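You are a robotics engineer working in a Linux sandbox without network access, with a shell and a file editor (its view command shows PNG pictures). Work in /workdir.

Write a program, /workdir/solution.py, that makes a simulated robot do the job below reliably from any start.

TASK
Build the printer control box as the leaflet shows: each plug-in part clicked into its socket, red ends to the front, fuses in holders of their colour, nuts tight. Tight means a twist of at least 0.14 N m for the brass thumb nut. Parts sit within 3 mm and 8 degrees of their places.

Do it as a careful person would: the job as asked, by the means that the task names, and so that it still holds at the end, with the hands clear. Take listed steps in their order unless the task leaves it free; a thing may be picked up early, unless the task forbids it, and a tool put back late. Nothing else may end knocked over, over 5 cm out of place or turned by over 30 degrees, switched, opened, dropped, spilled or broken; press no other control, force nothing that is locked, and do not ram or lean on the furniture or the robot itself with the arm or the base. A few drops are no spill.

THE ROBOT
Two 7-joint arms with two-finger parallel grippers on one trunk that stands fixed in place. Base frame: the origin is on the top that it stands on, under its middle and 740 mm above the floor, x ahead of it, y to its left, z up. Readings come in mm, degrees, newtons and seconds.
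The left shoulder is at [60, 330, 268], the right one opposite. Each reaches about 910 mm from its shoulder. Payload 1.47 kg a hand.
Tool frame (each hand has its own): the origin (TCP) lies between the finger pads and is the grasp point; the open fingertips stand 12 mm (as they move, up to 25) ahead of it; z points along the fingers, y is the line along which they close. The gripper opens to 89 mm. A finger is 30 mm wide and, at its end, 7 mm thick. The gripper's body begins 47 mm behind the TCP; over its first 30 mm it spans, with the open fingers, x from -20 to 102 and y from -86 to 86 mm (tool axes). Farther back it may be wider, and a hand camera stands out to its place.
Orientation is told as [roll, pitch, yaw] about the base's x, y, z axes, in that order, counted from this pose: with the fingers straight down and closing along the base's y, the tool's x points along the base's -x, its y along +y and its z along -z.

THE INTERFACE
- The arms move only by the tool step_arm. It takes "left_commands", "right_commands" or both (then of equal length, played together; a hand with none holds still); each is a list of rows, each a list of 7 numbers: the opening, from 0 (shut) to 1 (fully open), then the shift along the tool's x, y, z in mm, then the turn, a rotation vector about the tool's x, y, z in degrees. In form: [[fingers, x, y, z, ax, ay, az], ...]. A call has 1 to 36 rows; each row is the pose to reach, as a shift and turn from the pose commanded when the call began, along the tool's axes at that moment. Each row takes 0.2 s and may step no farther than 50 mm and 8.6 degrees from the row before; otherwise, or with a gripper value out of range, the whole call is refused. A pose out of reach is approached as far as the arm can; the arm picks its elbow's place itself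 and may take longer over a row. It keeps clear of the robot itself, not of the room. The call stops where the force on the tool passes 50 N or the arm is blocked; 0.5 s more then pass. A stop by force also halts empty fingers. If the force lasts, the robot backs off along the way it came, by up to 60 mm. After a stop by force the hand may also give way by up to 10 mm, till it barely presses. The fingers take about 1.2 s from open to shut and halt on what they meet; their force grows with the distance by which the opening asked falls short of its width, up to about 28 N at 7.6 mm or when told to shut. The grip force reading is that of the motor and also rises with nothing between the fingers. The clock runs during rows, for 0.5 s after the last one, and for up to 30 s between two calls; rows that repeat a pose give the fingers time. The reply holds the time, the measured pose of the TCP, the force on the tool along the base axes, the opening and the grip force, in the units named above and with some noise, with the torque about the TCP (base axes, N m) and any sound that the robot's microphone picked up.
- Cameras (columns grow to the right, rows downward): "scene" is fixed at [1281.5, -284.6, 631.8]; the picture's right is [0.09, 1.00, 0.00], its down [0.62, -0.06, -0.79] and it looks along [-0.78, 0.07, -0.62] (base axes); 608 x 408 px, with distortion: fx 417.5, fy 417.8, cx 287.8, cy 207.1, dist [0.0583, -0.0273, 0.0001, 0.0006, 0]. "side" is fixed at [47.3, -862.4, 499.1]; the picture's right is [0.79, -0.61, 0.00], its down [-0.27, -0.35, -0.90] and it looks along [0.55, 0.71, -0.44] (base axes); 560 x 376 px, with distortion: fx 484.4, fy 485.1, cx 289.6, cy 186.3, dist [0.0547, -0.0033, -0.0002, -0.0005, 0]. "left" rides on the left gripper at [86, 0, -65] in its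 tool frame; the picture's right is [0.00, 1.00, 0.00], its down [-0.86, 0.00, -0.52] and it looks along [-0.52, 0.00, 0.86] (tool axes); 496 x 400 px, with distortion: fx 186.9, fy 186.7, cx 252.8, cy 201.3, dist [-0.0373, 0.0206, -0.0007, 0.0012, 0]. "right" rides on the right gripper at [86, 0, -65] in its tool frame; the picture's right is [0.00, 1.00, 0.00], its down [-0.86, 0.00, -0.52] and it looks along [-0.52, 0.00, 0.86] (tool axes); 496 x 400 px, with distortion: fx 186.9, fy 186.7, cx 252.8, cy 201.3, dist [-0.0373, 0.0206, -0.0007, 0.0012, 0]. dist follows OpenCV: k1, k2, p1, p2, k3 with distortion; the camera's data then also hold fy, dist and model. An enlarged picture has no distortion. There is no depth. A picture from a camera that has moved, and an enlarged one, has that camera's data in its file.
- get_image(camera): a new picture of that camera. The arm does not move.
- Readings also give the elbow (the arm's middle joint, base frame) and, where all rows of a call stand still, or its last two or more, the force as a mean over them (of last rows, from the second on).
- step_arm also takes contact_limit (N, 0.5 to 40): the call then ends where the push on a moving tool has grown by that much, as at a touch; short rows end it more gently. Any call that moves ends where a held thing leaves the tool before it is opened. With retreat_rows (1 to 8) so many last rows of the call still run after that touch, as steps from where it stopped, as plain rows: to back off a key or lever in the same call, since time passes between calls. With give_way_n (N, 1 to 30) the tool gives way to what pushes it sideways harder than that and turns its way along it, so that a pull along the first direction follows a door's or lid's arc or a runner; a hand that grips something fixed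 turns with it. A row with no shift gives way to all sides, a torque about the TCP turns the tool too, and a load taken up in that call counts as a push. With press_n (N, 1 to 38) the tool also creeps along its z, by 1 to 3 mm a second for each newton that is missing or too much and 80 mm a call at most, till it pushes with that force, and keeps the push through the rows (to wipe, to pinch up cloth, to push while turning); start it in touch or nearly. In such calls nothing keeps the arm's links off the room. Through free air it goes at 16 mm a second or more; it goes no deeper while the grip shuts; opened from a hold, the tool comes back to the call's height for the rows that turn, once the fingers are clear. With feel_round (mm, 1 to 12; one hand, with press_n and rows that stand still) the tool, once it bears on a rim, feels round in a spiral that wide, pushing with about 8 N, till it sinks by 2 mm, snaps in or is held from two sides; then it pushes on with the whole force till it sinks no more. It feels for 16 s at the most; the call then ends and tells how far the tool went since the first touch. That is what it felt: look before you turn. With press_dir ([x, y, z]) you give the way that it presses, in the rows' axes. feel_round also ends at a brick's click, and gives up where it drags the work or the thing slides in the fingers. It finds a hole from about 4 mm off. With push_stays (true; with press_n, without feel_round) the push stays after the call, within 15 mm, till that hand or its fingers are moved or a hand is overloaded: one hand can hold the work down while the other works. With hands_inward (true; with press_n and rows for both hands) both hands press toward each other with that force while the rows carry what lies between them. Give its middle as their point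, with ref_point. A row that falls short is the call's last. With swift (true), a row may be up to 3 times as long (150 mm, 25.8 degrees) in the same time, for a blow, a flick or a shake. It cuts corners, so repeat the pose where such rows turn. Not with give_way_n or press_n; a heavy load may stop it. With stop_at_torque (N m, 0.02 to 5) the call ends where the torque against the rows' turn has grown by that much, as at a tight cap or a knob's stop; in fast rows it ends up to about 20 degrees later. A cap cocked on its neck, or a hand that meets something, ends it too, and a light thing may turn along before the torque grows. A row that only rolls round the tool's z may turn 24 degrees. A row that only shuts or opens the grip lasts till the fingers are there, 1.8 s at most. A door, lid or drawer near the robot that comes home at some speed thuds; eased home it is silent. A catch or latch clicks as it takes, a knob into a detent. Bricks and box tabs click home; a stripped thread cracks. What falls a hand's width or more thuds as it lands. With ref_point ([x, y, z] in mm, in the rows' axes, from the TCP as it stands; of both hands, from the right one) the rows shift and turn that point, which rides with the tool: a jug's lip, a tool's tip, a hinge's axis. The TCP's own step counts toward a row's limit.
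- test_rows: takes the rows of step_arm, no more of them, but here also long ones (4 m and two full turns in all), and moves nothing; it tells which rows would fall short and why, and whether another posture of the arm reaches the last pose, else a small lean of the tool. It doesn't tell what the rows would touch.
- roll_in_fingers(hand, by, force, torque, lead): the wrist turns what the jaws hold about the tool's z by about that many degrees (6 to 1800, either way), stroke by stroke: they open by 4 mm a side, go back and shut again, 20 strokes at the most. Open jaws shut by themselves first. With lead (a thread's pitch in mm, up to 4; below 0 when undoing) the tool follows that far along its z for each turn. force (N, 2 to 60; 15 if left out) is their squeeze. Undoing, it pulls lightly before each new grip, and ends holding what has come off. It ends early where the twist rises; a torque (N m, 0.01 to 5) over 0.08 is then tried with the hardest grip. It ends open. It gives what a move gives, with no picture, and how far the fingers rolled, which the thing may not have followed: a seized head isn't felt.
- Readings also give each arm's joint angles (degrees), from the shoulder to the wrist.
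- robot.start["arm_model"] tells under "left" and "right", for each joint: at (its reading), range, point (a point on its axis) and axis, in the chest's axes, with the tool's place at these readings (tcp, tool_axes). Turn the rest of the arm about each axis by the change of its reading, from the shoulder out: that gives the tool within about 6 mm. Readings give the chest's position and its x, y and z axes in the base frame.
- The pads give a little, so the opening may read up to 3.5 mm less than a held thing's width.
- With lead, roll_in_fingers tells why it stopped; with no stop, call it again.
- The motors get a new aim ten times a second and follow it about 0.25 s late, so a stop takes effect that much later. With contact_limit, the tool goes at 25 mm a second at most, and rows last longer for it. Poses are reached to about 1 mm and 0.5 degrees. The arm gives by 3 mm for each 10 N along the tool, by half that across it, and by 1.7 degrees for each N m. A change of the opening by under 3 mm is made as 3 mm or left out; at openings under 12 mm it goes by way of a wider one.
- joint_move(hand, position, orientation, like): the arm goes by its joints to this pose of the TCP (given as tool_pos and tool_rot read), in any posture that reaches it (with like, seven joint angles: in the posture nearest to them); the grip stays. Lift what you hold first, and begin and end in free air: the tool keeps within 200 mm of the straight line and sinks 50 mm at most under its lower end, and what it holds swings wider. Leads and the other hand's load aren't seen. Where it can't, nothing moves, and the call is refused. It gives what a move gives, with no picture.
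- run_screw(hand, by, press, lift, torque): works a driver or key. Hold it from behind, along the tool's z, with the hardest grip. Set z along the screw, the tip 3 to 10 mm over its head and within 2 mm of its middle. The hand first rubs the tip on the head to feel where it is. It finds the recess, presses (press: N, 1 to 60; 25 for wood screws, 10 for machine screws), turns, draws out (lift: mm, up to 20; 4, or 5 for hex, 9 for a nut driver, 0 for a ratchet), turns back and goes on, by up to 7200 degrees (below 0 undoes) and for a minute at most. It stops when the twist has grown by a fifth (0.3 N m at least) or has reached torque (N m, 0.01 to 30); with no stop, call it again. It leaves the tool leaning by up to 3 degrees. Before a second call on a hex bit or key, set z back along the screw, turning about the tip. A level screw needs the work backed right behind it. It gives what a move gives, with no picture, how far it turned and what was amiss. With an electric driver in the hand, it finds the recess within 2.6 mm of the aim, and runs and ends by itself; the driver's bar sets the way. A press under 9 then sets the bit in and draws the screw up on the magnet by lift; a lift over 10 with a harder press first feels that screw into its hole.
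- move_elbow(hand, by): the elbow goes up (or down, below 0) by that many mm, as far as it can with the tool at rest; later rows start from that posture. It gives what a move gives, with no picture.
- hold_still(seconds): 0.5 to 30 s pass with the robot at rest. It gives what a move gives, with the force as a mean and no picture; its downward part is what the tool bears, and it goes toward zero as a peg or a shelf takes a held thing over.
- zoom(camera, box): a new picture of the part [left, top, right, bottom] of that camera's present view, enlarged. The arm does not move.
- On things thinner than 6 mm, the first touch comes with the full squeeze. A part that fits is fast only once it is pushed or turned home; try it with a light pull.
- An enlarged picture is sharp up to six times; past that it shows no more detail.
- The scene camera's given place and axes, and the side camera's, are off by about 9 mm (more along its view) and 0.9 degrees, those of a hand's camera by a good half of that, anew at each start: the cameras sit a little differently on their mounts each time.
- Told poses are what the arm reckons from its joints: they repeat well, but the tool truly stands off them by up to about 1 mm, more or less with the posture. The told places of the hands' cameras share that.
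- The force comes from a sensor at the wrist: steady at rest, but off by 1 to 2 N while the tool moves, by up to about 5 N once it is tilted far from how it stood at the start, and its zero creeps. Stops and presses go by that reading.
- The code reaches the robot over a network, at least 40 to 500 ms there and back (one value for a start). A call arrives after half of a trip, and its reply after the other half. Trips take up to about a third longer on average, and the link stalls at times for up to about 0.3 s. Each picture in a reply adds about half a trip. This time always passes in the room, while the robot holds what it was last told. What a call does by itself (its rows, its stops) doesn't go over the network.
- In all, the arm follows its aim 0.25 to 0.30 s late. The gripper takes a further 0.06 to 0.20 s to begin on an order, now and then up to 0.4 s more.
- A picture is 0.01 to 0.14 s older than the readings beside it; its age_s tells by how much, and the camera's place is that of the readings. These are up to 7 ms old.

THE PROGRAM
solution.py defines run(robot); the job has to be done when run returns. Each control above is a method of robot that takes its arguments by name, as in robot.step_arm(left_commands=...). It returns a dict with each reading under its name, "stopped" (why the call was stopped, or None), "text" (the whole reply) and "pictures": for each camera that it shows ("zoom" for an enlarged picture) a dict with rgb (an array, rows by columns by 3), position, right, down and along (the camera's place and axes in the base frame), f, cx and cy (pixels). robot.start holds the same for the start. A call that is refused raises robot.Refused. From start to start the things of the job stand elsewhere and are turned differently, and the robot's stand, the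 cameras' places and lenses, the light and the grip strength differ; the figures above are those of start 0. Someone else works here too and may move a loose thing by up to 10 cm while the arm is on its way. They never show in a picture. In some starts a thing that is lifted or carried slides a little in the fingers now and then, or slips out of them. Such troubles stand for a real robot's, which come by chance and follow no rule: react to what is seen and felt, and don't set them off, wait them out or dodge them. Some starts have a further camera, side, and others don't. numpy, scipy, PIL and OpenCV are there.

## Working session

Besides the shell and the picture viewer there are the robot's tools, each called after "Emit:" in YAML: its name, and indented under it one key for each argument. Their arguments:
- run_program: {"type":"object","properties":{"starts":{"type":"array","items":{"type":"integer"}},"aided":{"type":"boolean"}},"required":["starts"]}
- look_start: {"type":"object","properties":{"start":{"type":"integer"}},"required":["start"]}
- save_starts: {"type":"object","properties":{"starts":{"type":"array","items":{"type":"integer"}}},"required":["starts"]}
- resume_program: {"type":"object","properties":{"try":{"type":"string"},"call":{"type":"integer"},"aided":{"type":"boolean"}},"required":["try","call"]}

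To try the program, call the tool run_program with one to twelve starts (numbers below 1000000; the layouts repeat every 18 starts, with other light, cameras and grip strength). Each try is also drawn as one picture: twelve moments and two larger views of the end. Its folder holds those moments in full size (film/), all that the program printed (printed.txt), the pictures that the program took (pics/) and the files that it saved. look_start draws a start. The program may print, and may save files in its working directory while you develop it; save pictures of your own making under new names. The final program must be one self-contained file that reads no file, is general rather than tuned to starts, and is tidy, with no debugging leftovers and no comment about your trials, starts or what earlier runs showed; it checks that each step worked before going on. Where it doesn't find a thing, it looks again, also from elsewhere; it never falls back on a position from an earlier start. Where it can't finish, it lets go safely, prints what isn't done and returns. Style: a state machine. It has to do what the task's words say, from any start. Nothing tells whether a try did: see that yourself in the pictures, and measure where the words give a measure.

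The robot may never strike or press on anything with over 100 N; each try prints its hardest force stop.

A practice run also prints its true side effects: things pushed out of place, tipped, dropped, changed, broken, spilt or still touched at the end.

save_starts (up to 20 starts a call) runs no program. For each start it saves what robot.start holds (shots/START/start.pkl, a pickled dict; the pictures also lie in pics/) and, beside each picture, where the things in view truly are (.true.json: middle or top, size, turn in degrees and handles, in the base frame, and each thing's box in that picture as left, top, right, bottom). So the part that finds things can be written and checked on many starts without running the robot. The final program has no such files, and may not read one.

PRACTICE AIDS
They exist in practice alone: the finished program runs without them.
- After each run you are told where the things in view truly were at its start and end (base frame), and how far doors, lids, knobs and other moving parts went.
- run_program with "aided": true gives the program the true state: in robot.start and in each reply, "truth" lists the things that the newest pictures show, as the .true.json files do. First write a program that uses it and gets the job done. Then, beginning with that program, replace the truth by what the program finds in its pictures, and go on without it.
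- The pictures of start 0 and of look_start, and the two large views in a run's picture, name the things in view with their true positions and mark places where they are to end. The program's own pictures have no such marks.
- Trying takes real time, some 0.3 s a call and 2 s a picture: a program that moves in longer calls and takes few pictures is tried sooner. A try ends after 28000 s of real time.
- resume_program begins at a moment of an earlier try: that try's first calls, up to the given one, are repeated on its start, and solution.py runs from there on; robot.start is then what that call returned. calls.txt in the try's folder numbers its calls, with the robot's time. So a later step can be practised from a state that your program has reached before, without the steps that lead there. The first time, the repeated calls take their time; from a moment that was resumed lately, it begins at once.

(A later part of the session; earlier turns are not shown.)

```bash
cd /workdir && cat src/n_plan.py src/b_kin.py
```

```text
# ----------------------------------------------------------------------------
# Planning: a grasp that suits both where a part lies and where it is to go
# ----------------------------------------------------------------------------
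GAPS = ((5.0, 0.0), (3.2, 0.6), (2.2, 1.5))  # between pad and part while the hand is open, with their costs
RELEASE_GAP = 2.0
LEAST_OPENING = 12.5
HOVER = 32.0


def opening_for(width, gap):
    return min(max(width + 2 * gap, LEAST_OPENING), FULL_OPENING)


def way_out(tool):
    """Upward, in the plane of the pads."""
    return unit(EZ - tool[2, 1] * tool[:3, 1])


def lean_of(tools):
    return np.degrees(np.arccos(np.clip(-tools[..., 2, 2], -1, 1)))


@dataclass(eq=False)
class Grasps:
    """All the ways to lay the pads on one handle with the tool turned one way; in the part's frame."""

    kind: Kind
    handle: Handle
    axes: np.ndarray

    @cached_property
    def tool(self):
        return pose((self.handle.low + self.handle.high) / 2 - fingertip(self.handle.width) * self.axes[:, 2], self.axes)

    @cached_property
    def choices(self):
        """The shifts of the tool at which the pads hold enough of the handle and meet nothing else of the part; and their costs."""
        size, width = self.handle.high - self.handle.low, self.handle.width
        steps = [(np.arange(12) - 5.5) / 12 * side if k != self.handle.axis else (0,) for k, side in enumerate(size)]
        face, whole = lattice(*steps) @ self.axes, np.prod(size) / width
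        offsets = lattice(np.arange(-20, 21, 2.0), (0,), np.arange(-9, 12, 0.7))
        covered = (np.abs(face[:, 0] - offsets[:, :1]) < PAD_HALF_WIDTH - 1) & (face[:, 2] < offsets[:, 2:] - 0.8)
        areas = covered.mean(1) * whole
        off_centre = np.abs(covered @ face[:, 0]) / np.maximum(covered.sum(1), 1)
        fingers = hand_boxes(width + 12, width + 0.9).grown((1.2, 0, 1.4)).at(self.tool)
        shifts = offsets @ self.axes.T
        good = (areas > 11) & (fingers.clearance(self.kind.boxes, shifts, 1.0) > 0)
        return shifts[good], (60 / np.maximum(areas, 1) + 0.1 * off_centre + 0.03 * np.abs(offsets[:, 0]))[good]


@cache
def grasps_of(kind):
    found = []
    for handle, angle, sign in itertools.product(kind.handles, range(0, 360, 5), SIGNS):
        across = sign * np.eye(3)[handle.axis]
        along = turn(across, angle) @ np.eye(3)[handle.axis - 1]
        found.append(Grasps(kind, handle, np.column_stack([np.cross(across, along), across, along])))
    return found


@dataclass
class Move:
    """One carry of a part, from its pose to a target pose."""

    start: np.ndarray
    target: np.ndarray
    grasp: np.ndarray  # the tool in the part's frame
    width: float
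    opening: float
    cost: float
    postures: tuple  # of the arm, at the start and at the target
    place: object = None  # the place that the part is fitted into; none where it is only set down


class Planner:
    def __init__(self, kinematics, bench, thing):
        self.kinematics, self.bench, self.kind = kinematics, bench, thing.kind
        self.standing = Boxes.join([bench.standing([thing]), bench.beyond])

    def crowding(self, hand, tool, shifts):
        """The cost of having the hand at each shift from a pose; without end where it does not fit."""
        hand = hand.at(tool)
        costs = np.full(len(shifts), np.inf)
        above = hand.clearance(self.bench.floor, shifts, 3.0)
        fits = above > 0.6
        if fits.any():
            room = hand.clearance(self.standing, shifts[fits], 7.0)
            costs[fits] = np.where(room > 1.0, 4 / np.maximum(room, 1) - 4 / 7 + 0.8 / above[fits], np.inf)
        return costs

    def arm_is_clear(self, joints):
        return link_boxes(self.kinematics.chain(joints)[0][0]).clearance(Boxes.join([self.standing, self.bench.floor]), enough=1.0)[0] > -15

    def take_costs(self, grasps, gripped, lying):
        """For each choice of the grasps: the cost of taking the part where it lies, and the opening to do it with."""
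        shifts, costs = grasps.choices
        tool, width, shifts = gripped @ grasps.tool, grasps.handle.width, shifts @ gripped[:3, :3].T
        spans = [np.abs(apply(inverse(tool) @ T, self.kind.shape.hull)[:, 1]).max() for T in (lying, gripped)]
        openings = np.array([opening_for(width, gap + max(spans[0] - spans[1], 0)) for gap, _ in GAPS])
        each = np.array([extra + self.crowding(hand_boxes(opening, width, 6), tool, shifts) for opening, (_, extra) in zip(openings, GAPS)])
        fingers, part = hand_boxes(openings[0]).at(tool), self.kind.boxes.at(lying)
        for rise in (5, 12, 20):
            each[:, fingers.clearance(part, shifts + rise * way_out(tool), 1.0) < 0.6] = np.inf
        return costs + each.min(0), openings[each.argmin(0)]

    def search(self, start, targets, costs, most_lean, skews=(np.eye(3),), follows=lambda k: True, wanted=5):
        """The cheapest move from the start pose to one of the targets; a skew is a turn that the shutting fingers give the part."""
        targets = np.array(targets)
        ups, group = np.unique(targets[:, 2, :3].round(2), axis=0, return_inverse=True)
        options = []
        for spin, skew in itertools.product(self.kind.spins, skews):
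            T = self.kind.turned(start, start[:3, :3].T @ skew @ start[:3, :3] @ spin)
            skew = angle_between(skew, np.eye(3))
            for grasps in grasps_of(self.kind):
                first, *later = np.degrees(np.arccos(np.clip(-np.vstack([T[2, :3], ups]) @ grasps.axes[:, 2], -1, 1)))
                options += [(grasps.handle.cost + (first / 33) ** 2 + 2 * lean / most_lean + 3 * (lean / most_lean) ** 4 + skew / 5, grasps, T, up)
                            for up, lean in enumerate(later) if first < 78 and lean <= most_lean + 1]
        if not options:
            return None
        postures, reached = self.kinematics.solve([T @ grasps.tool for _, grasps, T, _ in options], margin=9.0)
        bases, moves = strain(postures) + [option[0] for option in options], []
        for index in [index for index in np.argsort(bases) if reached[index]]:
            (_, grasps, T, up), base, posture = options[index], bases[index], postures[index]
            if len(moves) >= wanted or any(move.cost < base + 1 for move in moves):
                break
            mine = np.nonzero(group.ravel() == up)[0]
            shifts, width = grasps.choices[0], grasps.handle.width
            hand = hand_boxes(width + 2 * RELEASE_GAP, width, 6)
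            sample_target = targets[mine[0]]
            if not len(shifts) or hand.at(sample_target @ grasps.tool).clearance(self.bench.floor, shifts @ sample_target[:3, :3].T, 1.0).max() < 0.6:
                continue
            taking, openings = self.take_costs(grasps, T, start)
            if taking.min() == np.inf or not self.arm_is_clear(posture):
                continue
            shifts, openings, taking = (values[taking < np.inf] for values in (shifts, openings, taking))
            ends, within = self.kinematics.solve(targets[mine] @ grasps.tool, margin=12.0)
            extra = np.array(costs)[mine] + 0.002 * np.abs(ends - posture).max(1) + strain(ends)
            for k in [k for k in np.argsort(extra) if within[k]][:40]:
                target = targets[mine[k]]
                total = taking + self.crowding(hand, target @ grasps.tool, shifts @ target[:3, :3].T)
                grasp = shifted(grasps.tool, shifts[total.argmin()])
                if (total.min() < np.inf and self.arm_is_clear(ends[k]) and self.can_reach(T @ grasp, posture)
                        and self.can_reach(target @ grasp, ends[k]) and follows(mine[k])):
                    moves.append(Move(T, target, grasp, width, openings[total.argmin()], base + extra[k] + total.min(), (posture, ends[k])))
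                    break
        return min(moves, key=lambda move: move.cost, default=None)

    def can_reach(self, tool, posture):
        outward = 6 * unit(tool[:3, 3] - self.kinematics.shoulder)
        return self.kinematics.solve([shifted(tool, outward + rise * way_out(tool)) for rise in (0, HOVER)], posture)[1].all()

    def into(self, place, start, wanted=5):
        """A move straight into a place."""
        targets = [self.kind.turned(place.pose, axes) for axes in self.kind.symmetries]
        move = self.search(start, targets, np.zeros(len(targets)), place.joint.most_lean, wanted=wanted)
        return move and replace(move, place=place)

    @cached_property
    def spots(self):
        """Free spots on the kit board to set the part down on, with their costs."""
        radius = self.kind.shape.radius
        inset = 0.6 * radius + 12
        points = apply(self.bench.kit, lattice(*(np.arange(low + inset, high - inset, 10.0) for low, high in BOARD.T), (0,)))
        room = self.standing.distances(points + 3 * EZ).min(1) - radius
        reach = np.linalg.norm((points - self.kinematics.shoulder)[:, :2], axis=1)
        costs = np.where(room > 10, 40 / np.clip(room, 10, 50) + (np.maximum(np.abs(reach - 470) - 110, 0) / 70) ** 2, np.inf)
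        spots = []
        while costs.min() < 9 and len(spots) < 16:
            spots.append((points[costs.argmin()], costs.min()))
            costs = np.where(np.linalg.norm(points - spots[-1][0], axis=1) < 45, np.inf, costs)
        return spots

    def lay_out(self, ups):
        """Poses of the part on the free spots with one of these sides up, and their costs."""
        targets, costs = [], []
        for up, (spot, cost), yaw in itertools.product(ups, self.spots, range(0, 360, 20)):
            axes = turn(EZ, yaw) @ swing(up, EZ)
            heights = self.kind.shape.hull @ axes[2]
            targets.append(pose(spot - axes @ self.kind.shape.middle * (1, 1, 0) - heights.min() * EZ, axes))
            costs.append(cost + 0.1 * np.ptp(heights) + 0.5 * axes[:, 2] @ unit((spot - self.kinematics.shoulder) * (1, 1, 0)))
        return np.array(targets).reshape(-1, 4, 4), np.array(costs) - min(costs, default=0)

    def put_back(self, move, joints):
        """The move, ended on a free spot instead, with the part lying as it lay."""
        targets, costs = self.lay_out([move.start[2, :3]])
        ends, reached = self.kinematics.solve(targets @ move.grasp, margin=12.0)
        hand = hand_boxes(move.opening, move.width)
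        for k in np.argsort(costs + strain(ends) + 0.01 * np.abs(ends - joints).max(1)):
            if reached[k] and hand.at(targets[k] @ move.grasp).clearance(self.standing)[0] > 4 and self.arm_is_clear(ends[k]):
                return replace(move, target=targets[k], postures=(joints, ends[k]), place=None)
        return replace(move, target=move.start, postures=move.postures[::-1], place=None)

    def aside(self, start, ups, then, skews=(np.eye(3),)):
        """A move to a free spot, with one of these sides up, from which the next step can be made."""
        targets, costs = self.lay_out(ups)
        tried = {}

        def follows(k):
            if k not in tried and len(tried) < 25:
                tried[k] = then(targets[k])
            return tried.get(k)

        return self.search(start, targets, costs, 76, skews, follows) if len(targets) else None

    def stood_up(self, place, start, sure=False):
        """A move that leaves the part upright and within reach."""
        if "fuse" in self.kind.name:
            moves = [self.into(holder, start) for holder in self.bench.free_holders()]
            return min(filter(None, moves), key=lambda move: move.cost, default=None)
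        return self.aside(start, np.unique(self.kind.symmetries[:, 2].round(), axis=0), lambda T: sure or self.into(place, T, 1))

    def elsewhere(self, start, then=lambda T: True):
        """A move to a free spot that leaves the part lying much as it does; it may turn as the fingers shut."""
        ups = sorted([*np.eye(3), *-np.eye(3)], key=lambda up: -up @ start[2, :3])
        for up in [up for up in ups if up @ start[2, :3] > 0.5]:
            skews = [turn(EZ, yaw) @ swing(start[:3, :3] @ up, EZ) for yaw in (0, -12, 12, -24, 24, -36, 36)]
            move = self.aside(start, [up], lambda T: T[2, 2] < -0.5 or then(T), [np.eye(3)] + skews)
            if move:
                return move
        return None

    def plan(self, place, start):
        """The next move that brings the part nearer to its place."""
        def can_go_on(T):
            return self.into(place, T, 1) or self.stood_up(place, T, True)

        sides = [EX, -EX, EY, -EY] if self.kind.tumbles else []
        return self.into(place, start) or self.stood_up(place, start) or self.aside(start, sides, can_go_on) or self.elsewhere(start, can_go_on)


# ----------------------------------------------------------------------------
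# Arm kinematics
# ----------------------------------------------------------------------------
class Kinematics:
    """Forward and inverse kinematics of one arm, for many postures at once."""

    def __init__(self, start, side):
        model = start["arm_model"][side]
        self.limits = np.array(model["range"], float)
        self.points, self.axes = np.zeros((7, 3)), np.zeros((7, 3))
        back = pose(start["chest position"], np.array(start["chest axes"]).T)
        for i, (point, axis, at) in enumerate(zip(model["point"], model["axis"], model["at"])):
            axis = unit(np.array(axis))
            self.points[i], self.axes[i] = apply(back, point), back[:3, :3] @ axis
            undo = turn(axis, -at)
            back = back @ pose(point - undo @ point, undo)
        self.tool_at_zero = back @ pose(model["tcp"], np.array(model["tool_axes"]).T)
        self.shoulder = self.points[0]
        self.cross = np.array([np.cross(np.eye(3), axis) for axis in self.axes])
        self.cross2 = self.cross @ self.cross

    def chain(self, joints):
        """Joint points, joint axes and tool poses for rows of joint angles."""
        angles = np.radians(np.atleast_2d(joints))[:, :, None, None]
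        turns = np.eye(3) + np.sin(angles) * self.cross + (1 - np.cos(angles)) * self.cross2
        count = len(turns)
        points, axes = np.empty((count, 7, 3)), np.empty((count, 7, 3))
        R, at = np.broadcast_to(np.eye(3), (count, 3, 3)), self.points[0]
        for i in range(7):
            at = at + R @ (self.points[i] - self.points[max(i - 1, 0)])
            points[:, i], axes[:, i] = at, R @ self.axes[i]
            R = R @ turns[:, i]
        tools = np.tile(np.eye(4), (count, 1, 1))
        tools[:, :3, :3] = R @ self.tool_at_zero[:3, :3]
        tools[:, :3, 3] = at + R @ (self.tool_at_zero[:3, 3] - self.points[6])
        return points, axes, tools

    def elbow_up(self, goals):
        """First guesses: upper arm and forearm in an upright plane with the elbow on top; the wrist does the rest."""
        upper, fore = np.linalg.norm(self.points[[3, 4]] - self.points[[1, 3]], axis=1)
        wrists = goals[:, :3, 3] - (self.tool_at_zero[2, 3] - self.points[4, 2]) * goals[:, :3, 2] - self.shoulder
        zero, senses = self.tool_at_zero[:3, :3], np.sign(self.axes.sum(1))
        for _ in range(3):
            joints, span = np.zeros((len(goals), 7)), np.clip(np.linalg.norm(wrists, axis=1), 150, 630)
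            rise = np.arctan2(wrists[:, 2], np.hypot(*wrists.T[:2])) + np.arccos((upper**2 + span**2 - fore**2) / (2 * upper * span))
            joints[:, 0] = heading(wrists.T)
            joints[:, 1] = 79.8 - np.degrees(rise)
            joints[:, 3] = 202.9 - np.degrees(np.arccos((upper**2 + fore**2 - span**2) / (2 * upper * fore)))
            rest = zero @ self.chain(joints * senses)[2][:, :3, :3].transpose(0, 2, 1) @ goals[:, :3, :3] @ zero.T
            bend = np.where(np.abs(heading(rest[:, :, 2].T)) < 125, 1, -1)
            joints[:, 4] = heading(bend * rest[:, :, 2].T)
            joints[:, 5] = bend * np.degrees(np.arccos(np.clip(rest[:, 2, 2], -1, 1)))
            joints[:, 6] = -heading(-bend * rest[:, 2].T)
            points, _, tools = self.chain(joints * senses)
            wrists = goals[:, :3, 3] - tools[:, :3, 3] + points[:, 4] - self.shoulder
        return joints * senses

    def solve(self, goals, seeds=None, rounds=9, margin=6.0):
        """Joint angles for each goal, and whether they reach it."""
        goals = np.asarray(goals).reshape(-1, 4, 4)
        low, high = self.limits[:, 0] + margin, self.limits[:, 1] - margin
        joints = np.clip(self.elbow_up(goals) if seeds is None else np.broadcast_to(seeds, (len(goals), 7)), low, high)
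        for k in range(rounds + 1):
            points, axes, tools = self.chain(joints)
            slip = Rotation.from_matrix(goals[:, :3, :3] @ tools[:, :3, :3].transpose(0, 2, 1)).as_rotvec()
            error = np.hstack([(goals[:, :3, 3] - tools[:, :3, 3]) / 300, slip])
            size = np.linalg.norm(error, axis=1)
            if k == rounds or size.max() < 2e-4:
                break
            J = np.concatenate([np.cross(axes, tools[:, None, :3, 3] - points) / 300, axes], 2)
            J *= ((joints > low) & (joints < high))[:, :, None]
            gram = J.transpose(0, 2, 1) @ J + (1e-4 + 0.03 * size)[:, None, None] * np.eye(6)
            step = np.degrees(J @ np.linalg.solve(gram, error[:, :, None]))[:, :, 0]
            joints = np.clip(joints + step * np.minimum(1, 25 / (np.abs(step).max(1, keepdims=True) + 1e-9)), low, high)
        return joints, size < 2e-3


def strain(joints):
    """A cost for postures that are folded, stretched, twisted or near the end of a joint's range."""
    easy_low, easy_high = np.array([-100, -25, -25, 45, -80, 15, -125]), np.array([100, 70, 25, 145, 80, 125, 125])
    beyond = np.maximum(np.maximum(easy_low - joints, joints - easy_high), 0)
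    return np.sum((beyond / (15, 15, 25, 14, 50, 60, 35)) ** 2, axis=-1) + (np.maximum(beyond[..., 6] - 27, 0) / 5) ** 2
```

```bash
cd /workdir && cat src/o_hands.py src/p_job.py
```

```text
# ----------------------------------------------------------------------------
# Handling: taking a part, setting it down, fitting it and pushing it home
# ----------------------------------------------------------------------------
WORLD = np.eye(4)
WIGGLE = np.array([min(k / 12, 1, (22 - k) / 3) * turn(EZ, 45 * k) @ EX for k in range(1, 23)])  # a spiral out and back in
SLIDES = lattice((0,), (0,), (-1.5, -3, -5, -8))
TILTS = (0, -8, 8, -18, 18)
THREAD_LEAD = 0.8
NUT_TORQUE = 0.22  # N m; tight is 0.14


class Hands:
    def __init__(self, arm, bench):
        self.arm, self.bench = arm, bench
        self.held = None  # the part between the fingers
        self.grasp = None  # the tool in its frame
        self.width = 0.0

    def rise(self, by=HOVER):
        self.arm.shift(by * way_out(self.arm.aim), stride=10)

    def refind(self, thing, shifts=(3, 3, 0.3), turns=(1, 1, 3)):
        """Moves a part to where one more picture shows it; whether it does."""
        view = self.arm.look(thing.corners, 10)
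        self.bench.screen([view], [thing])
        found, edges = fit_edges(thing.kind.shape, thing.pose, [view], (8,) + REACHES, doubts(thing.pose, WORLD, shifts, turns), thing.pose)
        thing.score = edges + 0.5 * Clues(view, self.bench.ground, thing.kind, thing.middle, 0).colour_score(found)
        if edges < 0.22 or thing.score < FOUND - 0.1:
            return False
        thing.pose = found
        return True

    def refind_host(self, place):
        host = place.carrier
        view = self.arm.look(host.corners, 4)
        others = [thing.boxes.grown(0.5) for thing in self.bench.things if thing is not host]
        view.screens = Boxes.join([view.hand.grown(1), *others] + [self.bench.box.boxes] * (host is not self.bench.box))
        prior = doubts(host.pose, WORLD, (2, 2, 0.4), (0.1, 0.1, 1))
        starts = [shifted(host.pose, 1.2 * way) for way in (0 * EX, EX, -EX, EY, -EY)]
        found, host.score = max((fit_edges(host.kind.shape, T, [view], REACHES, prior, host.pose) for T in starts), key=lambda fit: fit[1])
        if host.score > 0.3:
            host.pose = found

    def grip(self, thing, move):
        arm, tool = self.arm, thing.pose @ move.grasp
        out = way_out(tool)
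        top = np.max((thing.corners - apply(tool, fingertip(move.opening) * EZ)) @ out) + PAD_HALF_WIDTH * abs(tool[2, 0])
        short = arm.approach(tool, out, (np.clip(top + 2, 7, HOVER - 4), 3, 0))
        if short > 3:
            raise Setback(f"the fingers met something {short:.0f} mm above their grasp")
        if arm.stopped:
            arm.shift(0.7 * out)
        arm.set_opening(0)
        self.held, self.width = thing, move.width
        self.grasp = move.grasp @ pose(apply(inverse(tool), arm.tool[:3, 3]) * (1, 0, 1))
        if not (self.holds_squarely() if move.place else self.holds()):
            self.let_go()
            raise Setback("the fingers did not shut on the part as planned")

    def holds(self):
        return self.arm.width > 2

    def holds_squarely(self):
        return -3.5 < self.arm.width - self.width < 1.8

    def study_hold(self):
        """Measures how the part sits in the fingers; it may have slid down or tilted."""
        arm, thing = self.arm, self.held
        thing.pose = arm.tool @ inverse(self.grasp)
        if not self.holds():
            raise Lost("the part has slipped out of the fingers")
        view = arm.look(thing.corners, 7)
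        expected, pads = view.tool @ inverse(self.grasp), view.tool @ pose((0, 0, fingertip(arm.width) - 4))

        def fit(T, sag, handicap):
            found, score = fit_edges(thing.kind.shape, T, [view], (8, 6) + REACHES, doubts(T, view.tool, (2, 2, sag), (0.3, 8, 0.3)), T)
            return found, score - handicap

        fits = [fit(shifted(pads @ pose(axes=turn(EY, tilt)) @ inverse(pads) @ expected, slide), 3, 0.08) for slide in SLIDES for tilt in TILTS]
        thing.pose, thing.score = max(fits + [fit(expected, 0.3, 0)], key=lambda fit: fit[1])
        if thing.score > 0.2:
            self.grasp = inverse(thing.pose) @ view.tool
        arm.load = thing.kind.boxes.at(inverse(self.grasp))

    def lift(self):
        self.arm.shift(6 * way_out(self.arm.aim), stride=3)
        self.rise()
        self.study_hold()

    def carry(self, move, height):
        self.arm.travel(shifted(move.target @ self.grasp, height * EZ), self.bench.obstacles([self.held]), move.postures[1])
        self.study_hold()

    def let_go(self):
        """Opens the fingers as far as there is room, up to 5 mm a side."""
        arm, others = self.arm, self.bench.standing([self.held])
        self.held.pose = arm.tool @ inverse(self.grasp)
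        gaps = [gap for gap in (5, 4, 3) if hand_boxes(arm.width + 2 * gap).at(arm.tool).clearance(others)[0] > 1]
        self.held = arm.load = None
        if not arm.opening:
            arm.set_opening(opening_for(arm.width, max(gaps, default=RELEASE_GAP)))

    def insert(self, place):
        """Lowers the held part into a place; where it meets the rim, it is wiggled until it sinks in."""
        arm, joint = self.arm, place.joint
        if not self.holds_squarely() or self.held.score < 0.2:
            raise Setback("the part does not sit squarely in the fingers")
        self.refind_host(place)
        goal = place.seat_for(self.held) @ self.grasp
        rim = arm.approach(goal, EZ, (joint.mouth + 6, joint.mouth + 2, joint.mouth - 3, -4))
        for force, radius in ((3, 1.6), (9, 0), (4, 2.6), (14, 0), (19, 0)):
            height = arm.tool[2, 3] - goal[2, 3]
            if height < joint.inside or arm.clicked or not self.holds():
                break
            if radius and height > rim - 1.5:
                arm.press(force, goal[:3, 3] + radius * WIGGLE)
            elif not radius and (force < 15 or height < rim - 1.5):
                arm.press(force if joint.fit in ("snap", "snug") else 5)
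        if not self.holds():
            raise Lost("the part has slipped out of the fingers")
        return arm.clicked or arm.tool[2, 3] - goal[2, 3] < joint.inside

    def push(self, forces):
        """Pushes down harder and harder until a click is heard, and eases off."""
        for force in forces:
            if not self.arm.clicked:
                self.arm.press(force)
        self.arm.press(1)

    def push_home(self, thing, forces):
        """Pushes on the part's top with shut fingers."""
        arm, handle = self.arm, thing.kind.handles[0]
        top = apply(thing.pose, (*(handle.low + handle.high)[:2] / 2, handle.high[2]))
        tool = pose(top + fingertip(0) * EZ, swing(arm.aim[:3, 2], -EZ) @ arm.aim[:3, :3])
        arm.set_opening(0)
        if not -3.5 < arm.approach(tool, EZ, (12, 5, -4)) < 5:
            raise Setback("the fingertips did not meet the part's top where it should be")
        self.push(forces)
        self.rise()

    def tighten(self, seat):
        """Rolls the nut down its stud until the twist says that it is tight."""
        arm, lowest = self.arm, (seat @ self.grasp)[2, 3]
        for _ in range(8):
            arm.call("roll_in_fingers", hand=arm.side, by=900, force=20, torque=NUT_TORQUE, lead=THREAD_LEAD)
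            arm.aim, arm.opening, height = arm.tool, arm.width, arm.tool[2, 3] - lowest
            if not self.holds():
                raise Lost("the nut has come off its stud")
            if "rose to the torque asked for" in (arm.stopped or ""):
                return
            if height < -1:
                arm.shift(-height * EZ)
        raise Setback("the nut does not get tight")


# ----------------------------------------------------------------------------
# The job, as a state machine: each state does one step and returns the next
# ----------------------------------------------------------------------------
SURVEYS = ((250, 0), (175, 25), (215, -30), (160, -10))  # heights and spins of the hand
PATIENCE = 12  # setbacks that one place may have


class Job:
    def __init__(self, robot):
        self.robot = robot
        self.arms = [Arm(robot, side) for side in ("left", "right")]
        self.arm = self.bench = self.eyes = self.hands = None
        self.place = self.thing = self.move = None
        self.setbacks = Counter()  # by place and by part
        self.surveys = itertools.cycle(SURVEYS)
        self.area = SEARCH_AREA  # where to search next
        self.bearings = []  # from which parts have been looked at
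        self.doubted = None  # where the hand's camera last missed a part from above

    def run(self):
        state = self.find_box
        while state:
            try:
                state = state()
            except Setback as setback:
                print(f"{self.place.name if self.place else 'setting up'}: {setback}")
                self.setbacks.update({self.place, self.thing})
                state = partial(self.recover, setback) if self.setbacks[self.place] < PATIENCE else self.finish

    def find_box(self):
        """Finds the box, gives the work to the arm in front of it and calibrates that hand's camera on it."""
        pictures, tries = self.robot.start["pictures"], self.setbacks[None]
        if tries:
            pictures = {name: self.robot.get_image(camera=name)["pictures"][name] for name in pictures}
        kit = guess_kit([View(picture) for picture in pictures.values()])
        shoulders = [arm.kinematics.shoulder for arm in self.arms]
        self.arm, idle = sorted(self.arms, key=lambda arm: apply(inverse(kit), arm.kinematics.shoulder)[1])
        idle.fold_away()
        kit, correction, score = calibrate(Eyes(self.arm, Bench(kit, shoulders)).box_views(25 * (tries % 3)), kit)
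        if score < 0.35:
            raise Setback("the box does not show clearly")
        self.arm.correction, self.bench = correction, Bench(kit, shoulders)
        self.eyes, self.hands = Eyes(self.arm, self.bench), Hands(self.arm, self.bench)
        return self.search

    def search(self):
        """Looks over the table for the parts that are unaccounted for, each time from elsewhere."""
        views = self.eyes.survey_views(self.area, *next(self.surveys))
        self.area = SEARCH_AREA
        self.bench.ground = self.bench.ground or Ground(self.bench.kit, views)
        self.bench.discover(views)
        if not self.place and len(self.bench.things) < sum(kind.count for kind in KINDS.values()) and self.setbacks[None] < 2:
            raise Setback("not all parts are in view")
        return self.choose

    def choose(self):
        """Takes up the leaflet's next place, and a part for it."""
        self.place, self.thing = next((place for place in self.bench.places if not place.part), None), None
        if not self.place:
            return self.finish
        loose = [thing for thing in self.bench.loose() if thing.kind is self.place.kind]
        if not loose:
            raise Lost("no such part is in view")
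        self.thing = min(loose, key=lambda thing: (distance(thing.pose, self.place.pose) > 25, self.setbacks[thing] // 2, -thing.score))
        return self.inspect

    def inspect(self):
        """Looks closely at how the part lies."""
        thing, views = self.thing, []
        for leeway in (10, 20):
            views += self.eyes.close_views(thing, self.bearings)
            self.bench.screen(views, [thing])
            floors = self.bench.floors(thing.kind, thing.middle, leeway)
            found, thing.score = search_pose(thing.kind, views, self.bench.ground, thing.middle, leeway, floors)
            if thing.score > FOUND + 0.2:
                break
        if thing.score < FOUND:
            self.bench.mistaken.append(thing)
            raise Lost("the part is not where it was seen")
        thing.pose = found
        return self.plan

    def plan(self):
        """Works out the part's next move; a neighbour that is in the way is moved first."""
        thing, planner = self.thing, Planner(self.arm.kinematics, self.bench, self.thing)
        self.move = planner.plan(self.place, thing.pose) if thing.kind is self.place.kind else planner.elsewhere(thing.pose)
        if self.move:
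            return self.reach
        gaps = {other: other.boxes.clearance(thing.boxes, enough=60.0)[0] for other in self.bench.loose() if other is not thing}
        neighbours = [other for other in gaps if gaps[other] < 60 and self.setbacks[other] < self.setbacks[thing]]
        if not neighbours:
            raise Setback("no grasp reaches the part")
        self.thing = min(neighbours, key=gaps.get)
        self.setbacks.update({self.place, self.thing})
        return self.inspect

    def reach(self):
        """Brings the open fingers over the part and makes sure that it is still there."""
        thing, move, tool = self.thing, self.move, self.move.start @ self.move.grasp
        as_gripped = inverse(thing.pose) @ move.start
        self.arm.set_opening(move.opening)
        self.arm.travel(shifted(tool, HOVER * way_out(tool)), self.bench.obstacles(), move.postures[0])
        confirmed = self.doubted is not None and np.linalg.norm(self.doubted - thing.middle) < 3
        if not self.hands.refind(thing) and not confirmed:
            self.doubted = thing.middle
            raise Setback("the part is not seen under the hand")
        thing.pose = thing.pose @ as_gripped
        return self.grip

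    def grip(self):
        self.hands.grip(self.thing, self.move)
        self.arm.clicked = False
        if self.move.place is self.place and self.place.has(self.thing, self.place.joint.inside):
            return self.seat
        self.hands.lift()
        return self.insert if self.move.place else self.set_down

    def set_down(self):
        self.hands.carry(self.move, 25)
        if self.arm.approach(self.move.target @ self.hands.grasp, EZ, (3, -6), 2.5) > 12:
            raise Setback("the part met something above the board")
        self.hands.let_go()
        self.hands.rise()
        return self.inspect if self.thing.kind is self.place.kind else self.choose

    def put_back(self):
        self.hands.rise(20)
        self.move = Planner(self.arm.kinematics, self.bench, self.thing).put_back(self.move, self.arm.joints)
        return self.set_down()

    def insert(self):
        place = self.move.place
        self.hands.carry(self.move, place.joint.mouth + 12)
        for _ in range(3):
            if self.hands.insert(place):
                return self.seat
            self.arm.press(1)
            self.arm.shift(14 * EZ, stride=3)
            self.hands.study_hold()
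        raise Setback("the part does not find its way in")

    def seat(self):
        """Presses the held part onto its seat, or screws it down, and lets go."""
        place, fit = self.move.place, self.move.place.joint.fit
        self.hands.push((10, 20) if fit in ("snap", "snug") else (5,))
        if fit == "thread":
            self.hands.tighten(place.seat_for(self.thing))
        self.hands.let_go()
        self.hands.rise()
        if place is not self.place:
            return self.inspect
        return self.push_home if fit in ("snap", "snug") and not self.arm.clicked else self.verify

    def push_home(self):
        self.hands.push_home(self.thing, (22, 30, 38) if self.place.joint.fit == "snap" else (22, 32))
        return self.verify

    def verify(self):
        """A part counts as fitted once it is seen on its seat, or was heard to click in there."""
        thing, place = self.thing, self.place
        clicked = place.joint.fit == "snap" and self.arm.clicked
        self.arm.set_opening(max(self.arm.opening, 44))
        thing.pose = seat = place.seat_for(thing)
        seen = self.hands.refind(thing, (0.7, 0.7, 3), (3, 3, 3)) and place.has(thing, 1.8)
        if not clicked and not seen:
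            raise Setback("the part is not seen on its seat")
        if not clicked and place.joint.fit == "snap" and self.setbacks[place] < 2:
            raise Setback("the part did not click")
        place.part, thing.pose = thing, seat
        return self.choose

    def recover(self, setback):
        """Puts down what the hand holds, or searches for what has gone astray."""
        if not self.hands:
            return self.find_box
        if self.hands.held and self.hands.holds():
            return self.put_back
        trail = [self.thing.middle] if self.thing and isinstance(setback, Lost) else []
        if self.hands.held:
            trail = [self.move.start[:3, 3], self.arm.tool[:3, 3]]
            self.hands.let_go()
        if self.arm.bulk().at(self.arm.tool).clearance(self.bench.obstacles())[0] < 12:
            self.hands.rise()
        if trail:
            self.bench.things.remove(self.thing)
            self.thing, trail = None, apply(self.bench.to_kit, trail)[:, :2]
            self.area = np.clip([trail.min(0) - 135, trail.max(0) + 135], *SEARCH_AREA)
        return self.choose if self.thing else self.search

    def finish(self):
        """Lets go, takes the hand clear and tells what is not done."""
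        if self.hands:
            with suppress(Setback):
                if self.hands.held and self.hands.holds():
                    self.put_back()
            with suppress(Setback):
                if self.hands.held:
                    self.arm.shift(-200 * EZ, stride=4, contact_limit=3)
                    self.hands.let_go()
                self.hands.rise()
                self.arm.line(self.arm.raised(self.arm.aim, self.bench.kit[2, 3] + 220))
        undone = [place.name for place in (self.bench.places if self.bench else leaflet_places(None)) if not place.part]
        print(f"Not done: {', '.join(undone)}." if undone else "The control box is built.")


def run(robot):
    Job(robot).run()
```

```bash
cd /workdir && cat src/j_arm.py src/m_eyes.py
```

```text
# ----------------------------------------------------------------------------
# Moving one arm
# ----------------------------------------------------------------------------
class Arm:
    """One arm with its hand and camera; poses are those of the TCP in the base frame."""

    def __init__(self, robot, side):
        self.robot, self.side = robot, side
        self.kinematics = Kinematics(robot.start, side)
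        self.readings = dict(robot.start)
        self.lens = {name: value for name, value in robot.start["pictures"][side].items() if name != "rgb"}
        self.picture_size = np.array(robot.start["pictures"][side]["rgb"].shape[1::-1])
        self.mount = inverse(self.tool) @ told_pose(self.lens)
        self.aim = self.tool
        self.opening = FULL_OPENING
        self.correction = np.eye(4)  # from the camera's told pose to its true one
        self.load = None  # boxes of what the hand holds, in the tool's frame
        self.idle_force = np.zeros(3)  # what the wrist read when it last touched nothing
        self.stopped = None
        self.clicked = False

    def reading(self, name):
        return np.array(self.readings[f"{self.side}_{name}"], float)

    @property
    def tool(self):
        return pose(self.reading("tool_pos"), Rotation.from_euler("xyz", self.reading("tool_rot"), degrees=True).as_matrix() @ DOWN)

    @property
    def joints(self):
        return self.reading("joint angles")

    @property
    def width(self):
        return float(self.reading("grip_width"))

    @property
    def force(self):
        return self.reading("contact_force")

    def call(self, control, **arguments):
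        try:
            reply = getattr(self.robot, control)(**arguments)
        except self.robot.Refused as refusal:
            raise Setback(f"{control} was refused: {refusal}") from refusal
        self.readings.update(reply)
        self.stopped = reply.get("stopped")
        self.clicked |= bool(re.search("heard:.*(snap|click)", reply["text"]))
        return reply

    def play(self, poses, **options):
        """Runs the poses as rows; whether they ran to their end."""
        for first in range(0, len(poses), 36):
            batch, back = poses[first:first + 36], inverse(self.aim)
            steps = [back @ T for T in batch]
            rows = [[float(v) for v in (self.opening / FULL_OPENING, *s[:3, 3], *turn_vector(s[:3, :3]))] for s in steps]
            self.call("step_arm", **{f"{self.side}_commands": rows}, **options)
            astray = distance(self.tool, batch[-1]) > 12 or angle_between(self.tool, batch[-1]) > 4
            self.aim = self.tool if self.stopped or astray or "press_n" in options else batch[-1]
            if self.stopped or astray:
                return False
        return True

    def line(self, *goals, stride=40.0, rest=0, **options):
        """Goes straight through the goals; whether it got there."""
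        poses = [self.aim]
        for goal in goals:
            start = poses[-1]
            count = int(max(distance(start, goal) / stride, angle_between(start, goal) / 8.0)) + 1
            poses += [between(start, goal, (k + 1) / count) for k in range(count)]
        return self.play(poses[1:] + poses[-1:] * rest, **options)

    def shift(self, offset, **options):
        return self.line(shifted(self.aim, offset), **options)

    def approach(self, goal, way, heights, touch=3.5):
        """Closes in on a goal, leg by leg, taking out what the joints' friction leaves; how far short of it the tool ends."""
        self.idle_force, bias = self.force, np.zeros(3)
        for height in heights:
            wanted = shifted(goal, height * way)
            if not self.line(shifted(wanted, bias), stride=np.clip(distance(wanted, self.aim) / 6, 1, 4), contact_limit=touch):
                break
            bias += 0.6 * (wanted[:3, 3] - self.tool[:3, 3])
        return (self.tool[:3, 3] - goal[:3, 3]) @ way

    def press(self, force, path=()):
        """Pushes down with a force, either sliding along a level path or giving way to all sides."""
        options = {"press_n": float(np.clip(force + self.idle_force[2], 1, 38)), "press_dir": (-self.aim[2, :3]).tolist()}
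        if len(path):
            self.play([pose((x, y, self.aim[2, 3]), self.aim[:3, :3]) for x, y, _ in path], **options)
        else:
            self.play([self.aim] * 6, give_way_n=1.5, **options)

    def set_opening(self, opening):
        opening = float(np.clip(opening, 0, FULL_OPENING))
        if abs(opening - self.opening) > 0.5:
            self.opening = opening
            self.play([self.aim])

    def swing_to(self, goal, joints, halvings=3):
        """Turns the joints evenly into a posture, in pieces along which the tool keeps near a straight line."""
        postures = np.linspace(self.joints, joints, 9)
        tools = self.kinematics.chain(postures)[2]
        bulge = tools[:, :3, 3] - np.linspace(tools[0, :3, 3], tools[-1, :3, 3], 9)
        if not halvings or (np.abs(bulge).max() < 100 and bulge[:, 2].min() > -35):
            rotation = Rotation.from_matrix(goal[:3, :3] @ DOWN).as_euler("xyz", degrees=True)
            try:
                self.call("joint_move", hand=self.side, position=goal[:3, 3].tolist(), orientation=rotation.tolist(), like=joints.tolist())
            except Setback:
                if not halvings:
                    raise
            else:
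                self.aim = self.tool if self.stopped or distance(self.tool, goal) > 4 else goal
                if self.aim is not goal:
                    raise Setback(f"the arm did not get there: {self.stopped}")
                return
        self.swing_to(tools[4], postures[4], halvings - 1)
        self.swing_to(goal, joints, halvings - 1)

    def fold_away(self):
        """Raises the forearm, which leaves the upper arm where it stands."""
        postures = self.joints + np.arange(0, 100, 5.0)[:, None] * np.array([0, 0, 0, -1, 0, 1, 0])
        postures = np.clip(postures, self.kinematics.limits[:, 0] + 8, self.kinematics.limits[:, 1] - [8, 8, 8, 8, 8, 50, 8])
        postures[:, :3] = self.joints[:3]
        points, _, tools = self.kinematics.chain(postures)
        best = np.argmax(np.minimum(points[:, 4, 2] - points[:, 3, 2], 300))
        self.swing_to(tools[best], postures[best])

    def bulk(self):
        hand = hand_boxes(self.width)
        return hand if self.load is None else Boxes.join([hand, self.load])

    def raised(self, T, level):
        """T lifted to a level, and drawn toward the middle of the arm's reach."""
        outward = (T[:3, 3] - self.kinematics.shoulder) * (1, 1, 0)
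        drift = np.interp(np.linalg.norm(outward), (200, 300, 620, 800), (0.5, 0, 0, -0.6))
        return shifted(T, max(level - T[2, 3], 0) * (EZ + drift * unit(outward)))

    def sweep_is_clear(self, start, end, obstacles, margin):
        count = int(np.abs(end - start) @ [1, 1, 0.7, 0.7, 0.4, 0.4, 0.2] / 3) + 2
        points, _, tools = self.kinematics.chain(np.linspace(start, end, count))
        bulk = self.bulk()
        return all(bulk.at(tools[k]).clearance(obstacles, enough=margin + 1)[0] > margin for k in range(-1, count - 1)) and all(
            link_boxes(points[k]).clearance(obstacles, enough=1.0)[0] > -25 for k in range(2, count - 1, 3))

    def route(self, start, start_joints, goal, joints, obstacles, margin):
        """The lowest pair of poses over start and goal between which the arm swings freely."""
        low, high = sorted((start[2, 3], goal[2, 3]))
        for level in [low + rise for rise in (0, 30, 70) if low + rise < high] + [high + rise for rise in (0, 25, 50, 90, 150)]:
            ends = [self.raised(T, level) for T in (start, goal)]
            postures, reached = self.kinematics.solve(ends, np.array([start_joints, joints]), margin=1.0)
            if reached.all() and self.sweep_is_clear(*postures, obstacles, margin):
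                return (*ends, postures[1], goal)
        return None

    def travel(self, goal, obstacles, like):
        """Rises as far as needed, swings over into a posture like the given one and comes down on the goal."""
        postures, reached = self.kinematics.solve([goal, goal], [like, self.kinematics.elbow_up(goal[None])[0]], 20, 4.0)
        if not reached.any():
            raise Setback("the pose is out of reach")
        joints = postures[np.argmax(reached)]
        halfway = np.array([0, 0, 0, 115, 0, 65, 0]) + (self.joints + joints) / 2 * [1, 0, 0, 0, 0, 0, 1]
        via = self.kinematics.chain(halfway)[2][0]
        stops = [(self.aim, self.joints), (via, halfway), (goal, joints)]
        for margin, path in ((10, stops[::2]), (10, stops), (2, stops[::2]), (2, stops), (-8, stops)):
            legs = [self.route(*a, *b, obstacles, margin) for a, b in zip(path, path[1:])]
            if all(legs):
                break
        else:
            raise Setback("there is no clear way")
        for over_start, over_end, posture, end in legs:
            if distance(over_start, self.aim) > 1 and not self.line(over_start):
                raise Setback(f"the arm could not rise: {self.stopped}")
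            self.swing_to(over_end, posture)
            if distance(over_end, end) > 1 and not self.line(end):
                raise Setback(f"the arm could not come down: {self.stopped}")

    def look(self, points, border=4.0):
        """An enlarged picture of the hand's camera that takes in the points."""
        lens, size = self.lens, self.picture_size
        local = apply(inverse(self.tool @ self.mount @ self.correction), points)
        depth = np.maximum(local[:, 2:], 20)
        flat = np.clip(local[:, :2] / depth, -1.4, 1.4)
        squared = np.minimum(np.sum(flat**2, 1, keepdims=True), 2.0)
        k1, k2 = lens.get("dist", (0, 0))[:2]
        pixels = (lens["cx"], lens["cy"]) + lens["f"] * flat * (1 + k1 * squared + k2 * squared**2)
        low, high = (pixels - lens["f"] * border / depth).min(0), (pixels + lens["f"] * border / depth).max(0)
        half = size / 2 * np.clip(np.max((high - low) / size), 1 / 6, 1)
        middle = np.clip((low + high) / 2, half, size - half)
        box = [int(round(v)) for v in (*(middle - half), *(middle + half))]
        picture = self.call("zoom", camera=self.side, box=box)["pictures"]["zoom"]
        return View(picture, self.correction, told_pose(picture) @ inverse(self.mount), self.width)


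# ----------------------------------------------------------------------------
# Looking with the hand's camera
# ----------------------------------------------------------------------------
# (lean of the line of sight, tilt of the tool, cost)
STANCES = ((35, 0, 0), (42, 18, 8), (52, 38, 20), (62, 52, 35), (22, -12, 25), (68, 62, 60))
# (bearing from the arm's own, lean, tilt, distance)
CALIBRATION_VIEWS = ((-130, 25, 0, 230), (-70, 45, 30, 230), (-10, 15, -5, 200), (20, 50, 40, 260), (70, 40, 15, 220), (130, 25, 0, 230))


def angle_apart(a, b):
    return np.abs((np.asarray(a) - b + 180) % 360 - 180)


class Eyes:
    """Takes the hand's camera to where it sees what is asked for."""

    def __init__(self, arm, bench):
        self.arm, self.bench = arm, bench

    def go_to_any(self, goals, costs, suits=lambda goal: True):
        """Goes to the cheapest goal that the arm can take and opens the fingers out of the view; the goal's index."""
        obstacles, bulk = self.bench.obstacles(), hand_boxes(FULL_OPENING, self.arm.width)
        joints, reached = self.arm.kinematics.solve(goals, margin=12.0)
        order = np.argsort(np.array(costs) + 5 * strain(joints) + 0.15 * np.abs(joints - self.arm.joints).max(1))
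        fit = (k for k in order if reached[k] and bulk.at(goals[k]).clearance(obstacles)[0] > 12
               and link_boxes(self.arm.kinematics.chain(joints[k])[0][0]).clearance(obstacles, enough=1.0)[0] > -15 and suits(goals[k]))
        for k in itertools.islice(fit, 5):
            try:
                self.arm.travel(goals[k], obstacles, joints[k])
                self.arm.set_opening(FULL_OPENING)
                return k
            except Setback:
                continue
        raise Setback("there is no place to look from")

    def stand_to_see(self, target, away, bearing_cost, stances=STANCES, without=()):
        choices = list(itertools.product(range(0, 360, 15), stances))
        goals = []
        for bearing, (lean, tilt, _) in choices:
            axes = turn(EZ, bearing) @ turn(EY, -tilt) @ DOWN
            goals.append(pose(target + away * turn(EZ, bearing) @ turn(EY, -lean) @ EZ - axes @ CAMERA_MOUNT[:3, 3], axes))
        screens, rim = self.bench.standing(without), target + lattice((-8, 8), (-8, 8), (0,))
        hidden = [screens.hides(rim, (goal @ CAMERA_MOUNT)[:3, 3]).mean() if without else 0 for goal in goals]
        costs = [bearing_cost(bearing) + stance[2] + 150 * share for (bearing, stance), share in zip(choices, hidden)]
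        return choices[self.go_to_any(goals, costs)][0]

    def box_views(self, spin):
        kit, views = self.bench.kit, []
        outward = heading(kit[:3, 3] - self.arm.kinematics.shoulder) + spin
        for bearing, lean, tilt, away in CALIBRATION_VIEWS:
            self.stand_to_see(apply(kit, (0, 0, 20)), away, partial(angle_apart, outward + bearing), ((lean, tilt, 0), (25, 0, 30)))
            views.append(self.arm.look(apply(kit, block("", 180, 110, (0, 55)).corners), 25))
            views[-1].screens = views[-1].hand.grown(4)
        return views

    def close_views(self, thing, bearings, count=2):
        """Pictures of a part from sides other than the given bearings, which are added to."""
        radius, views = thing.kind.shape.radius, []

        def sameness(bearing):
            return sum(weight * max(80 - angle_apart(bearing, used), 0) for used, weight in zip(bearings[::-1], (1.5, 0.6, 0.6)))

        for _ in range(count):
            bearings.append(self.stand_to_see(thing.middle, 145 + 0.6 * radius, sameness, without=[thing]))
            views.append(self.arm.look(thing.corners, 22))
        return views

    def survey_views(self, area, height, spin):
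        """Pictures of an area, tile by tile, from stations along the kit board, facing its back and then its front."""
        kit, views, size = self.bench.kit, [], area[1] - area[0]
        counts = np.ceil(size / (0.85 * height + 35))
        tiles = lattice(*(low + (np.arange(count) + 0.5) * side / count for low, side, count in zip(area[0], size, counts)), (0,))
        count = np.ceil(size[0] / (1.4 * height))
        stations = area[:, 0].mean() + 0.88 * size[0] * ((np.arange(count) + 0.5) / count - 0.5)
        shares = np.linspace(1, 0.4, 9)
        for x, facing in [(x, 1) for x in stations] + [(x, -1) for x in stations[::-1]]:
            spot = np.array([x, 0.4 * area[:, 1].mean() - 35 * facing, 0])
            goals = [kit @ pose(share * spot + height * EZ, turn(EZ, 90 * facing + spin) @ DOWN) for share in shares]
            try:
                self.go_to_any(goals, -1000 * shares, lambda goal: np.linalg.norm((goal[:3, 3] - self.arm.kinematics.shoulder)[:2]) > 235)
            except Setback:
                continue
            views.append(self.arm.look(apply(kit, tiles), 200))
            for tile in tiles:
                if np.linalg.norm((apply(kit, tile) - views[-1].eye)[:2]) < height + 110:
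                    views.append(self.arm.look(apply(kit, block("", *(size / counts + 6), (-12, 0)).corners + tile), 0))
        if not views:
            raise Setback("there is no place to look from")
        return views
```

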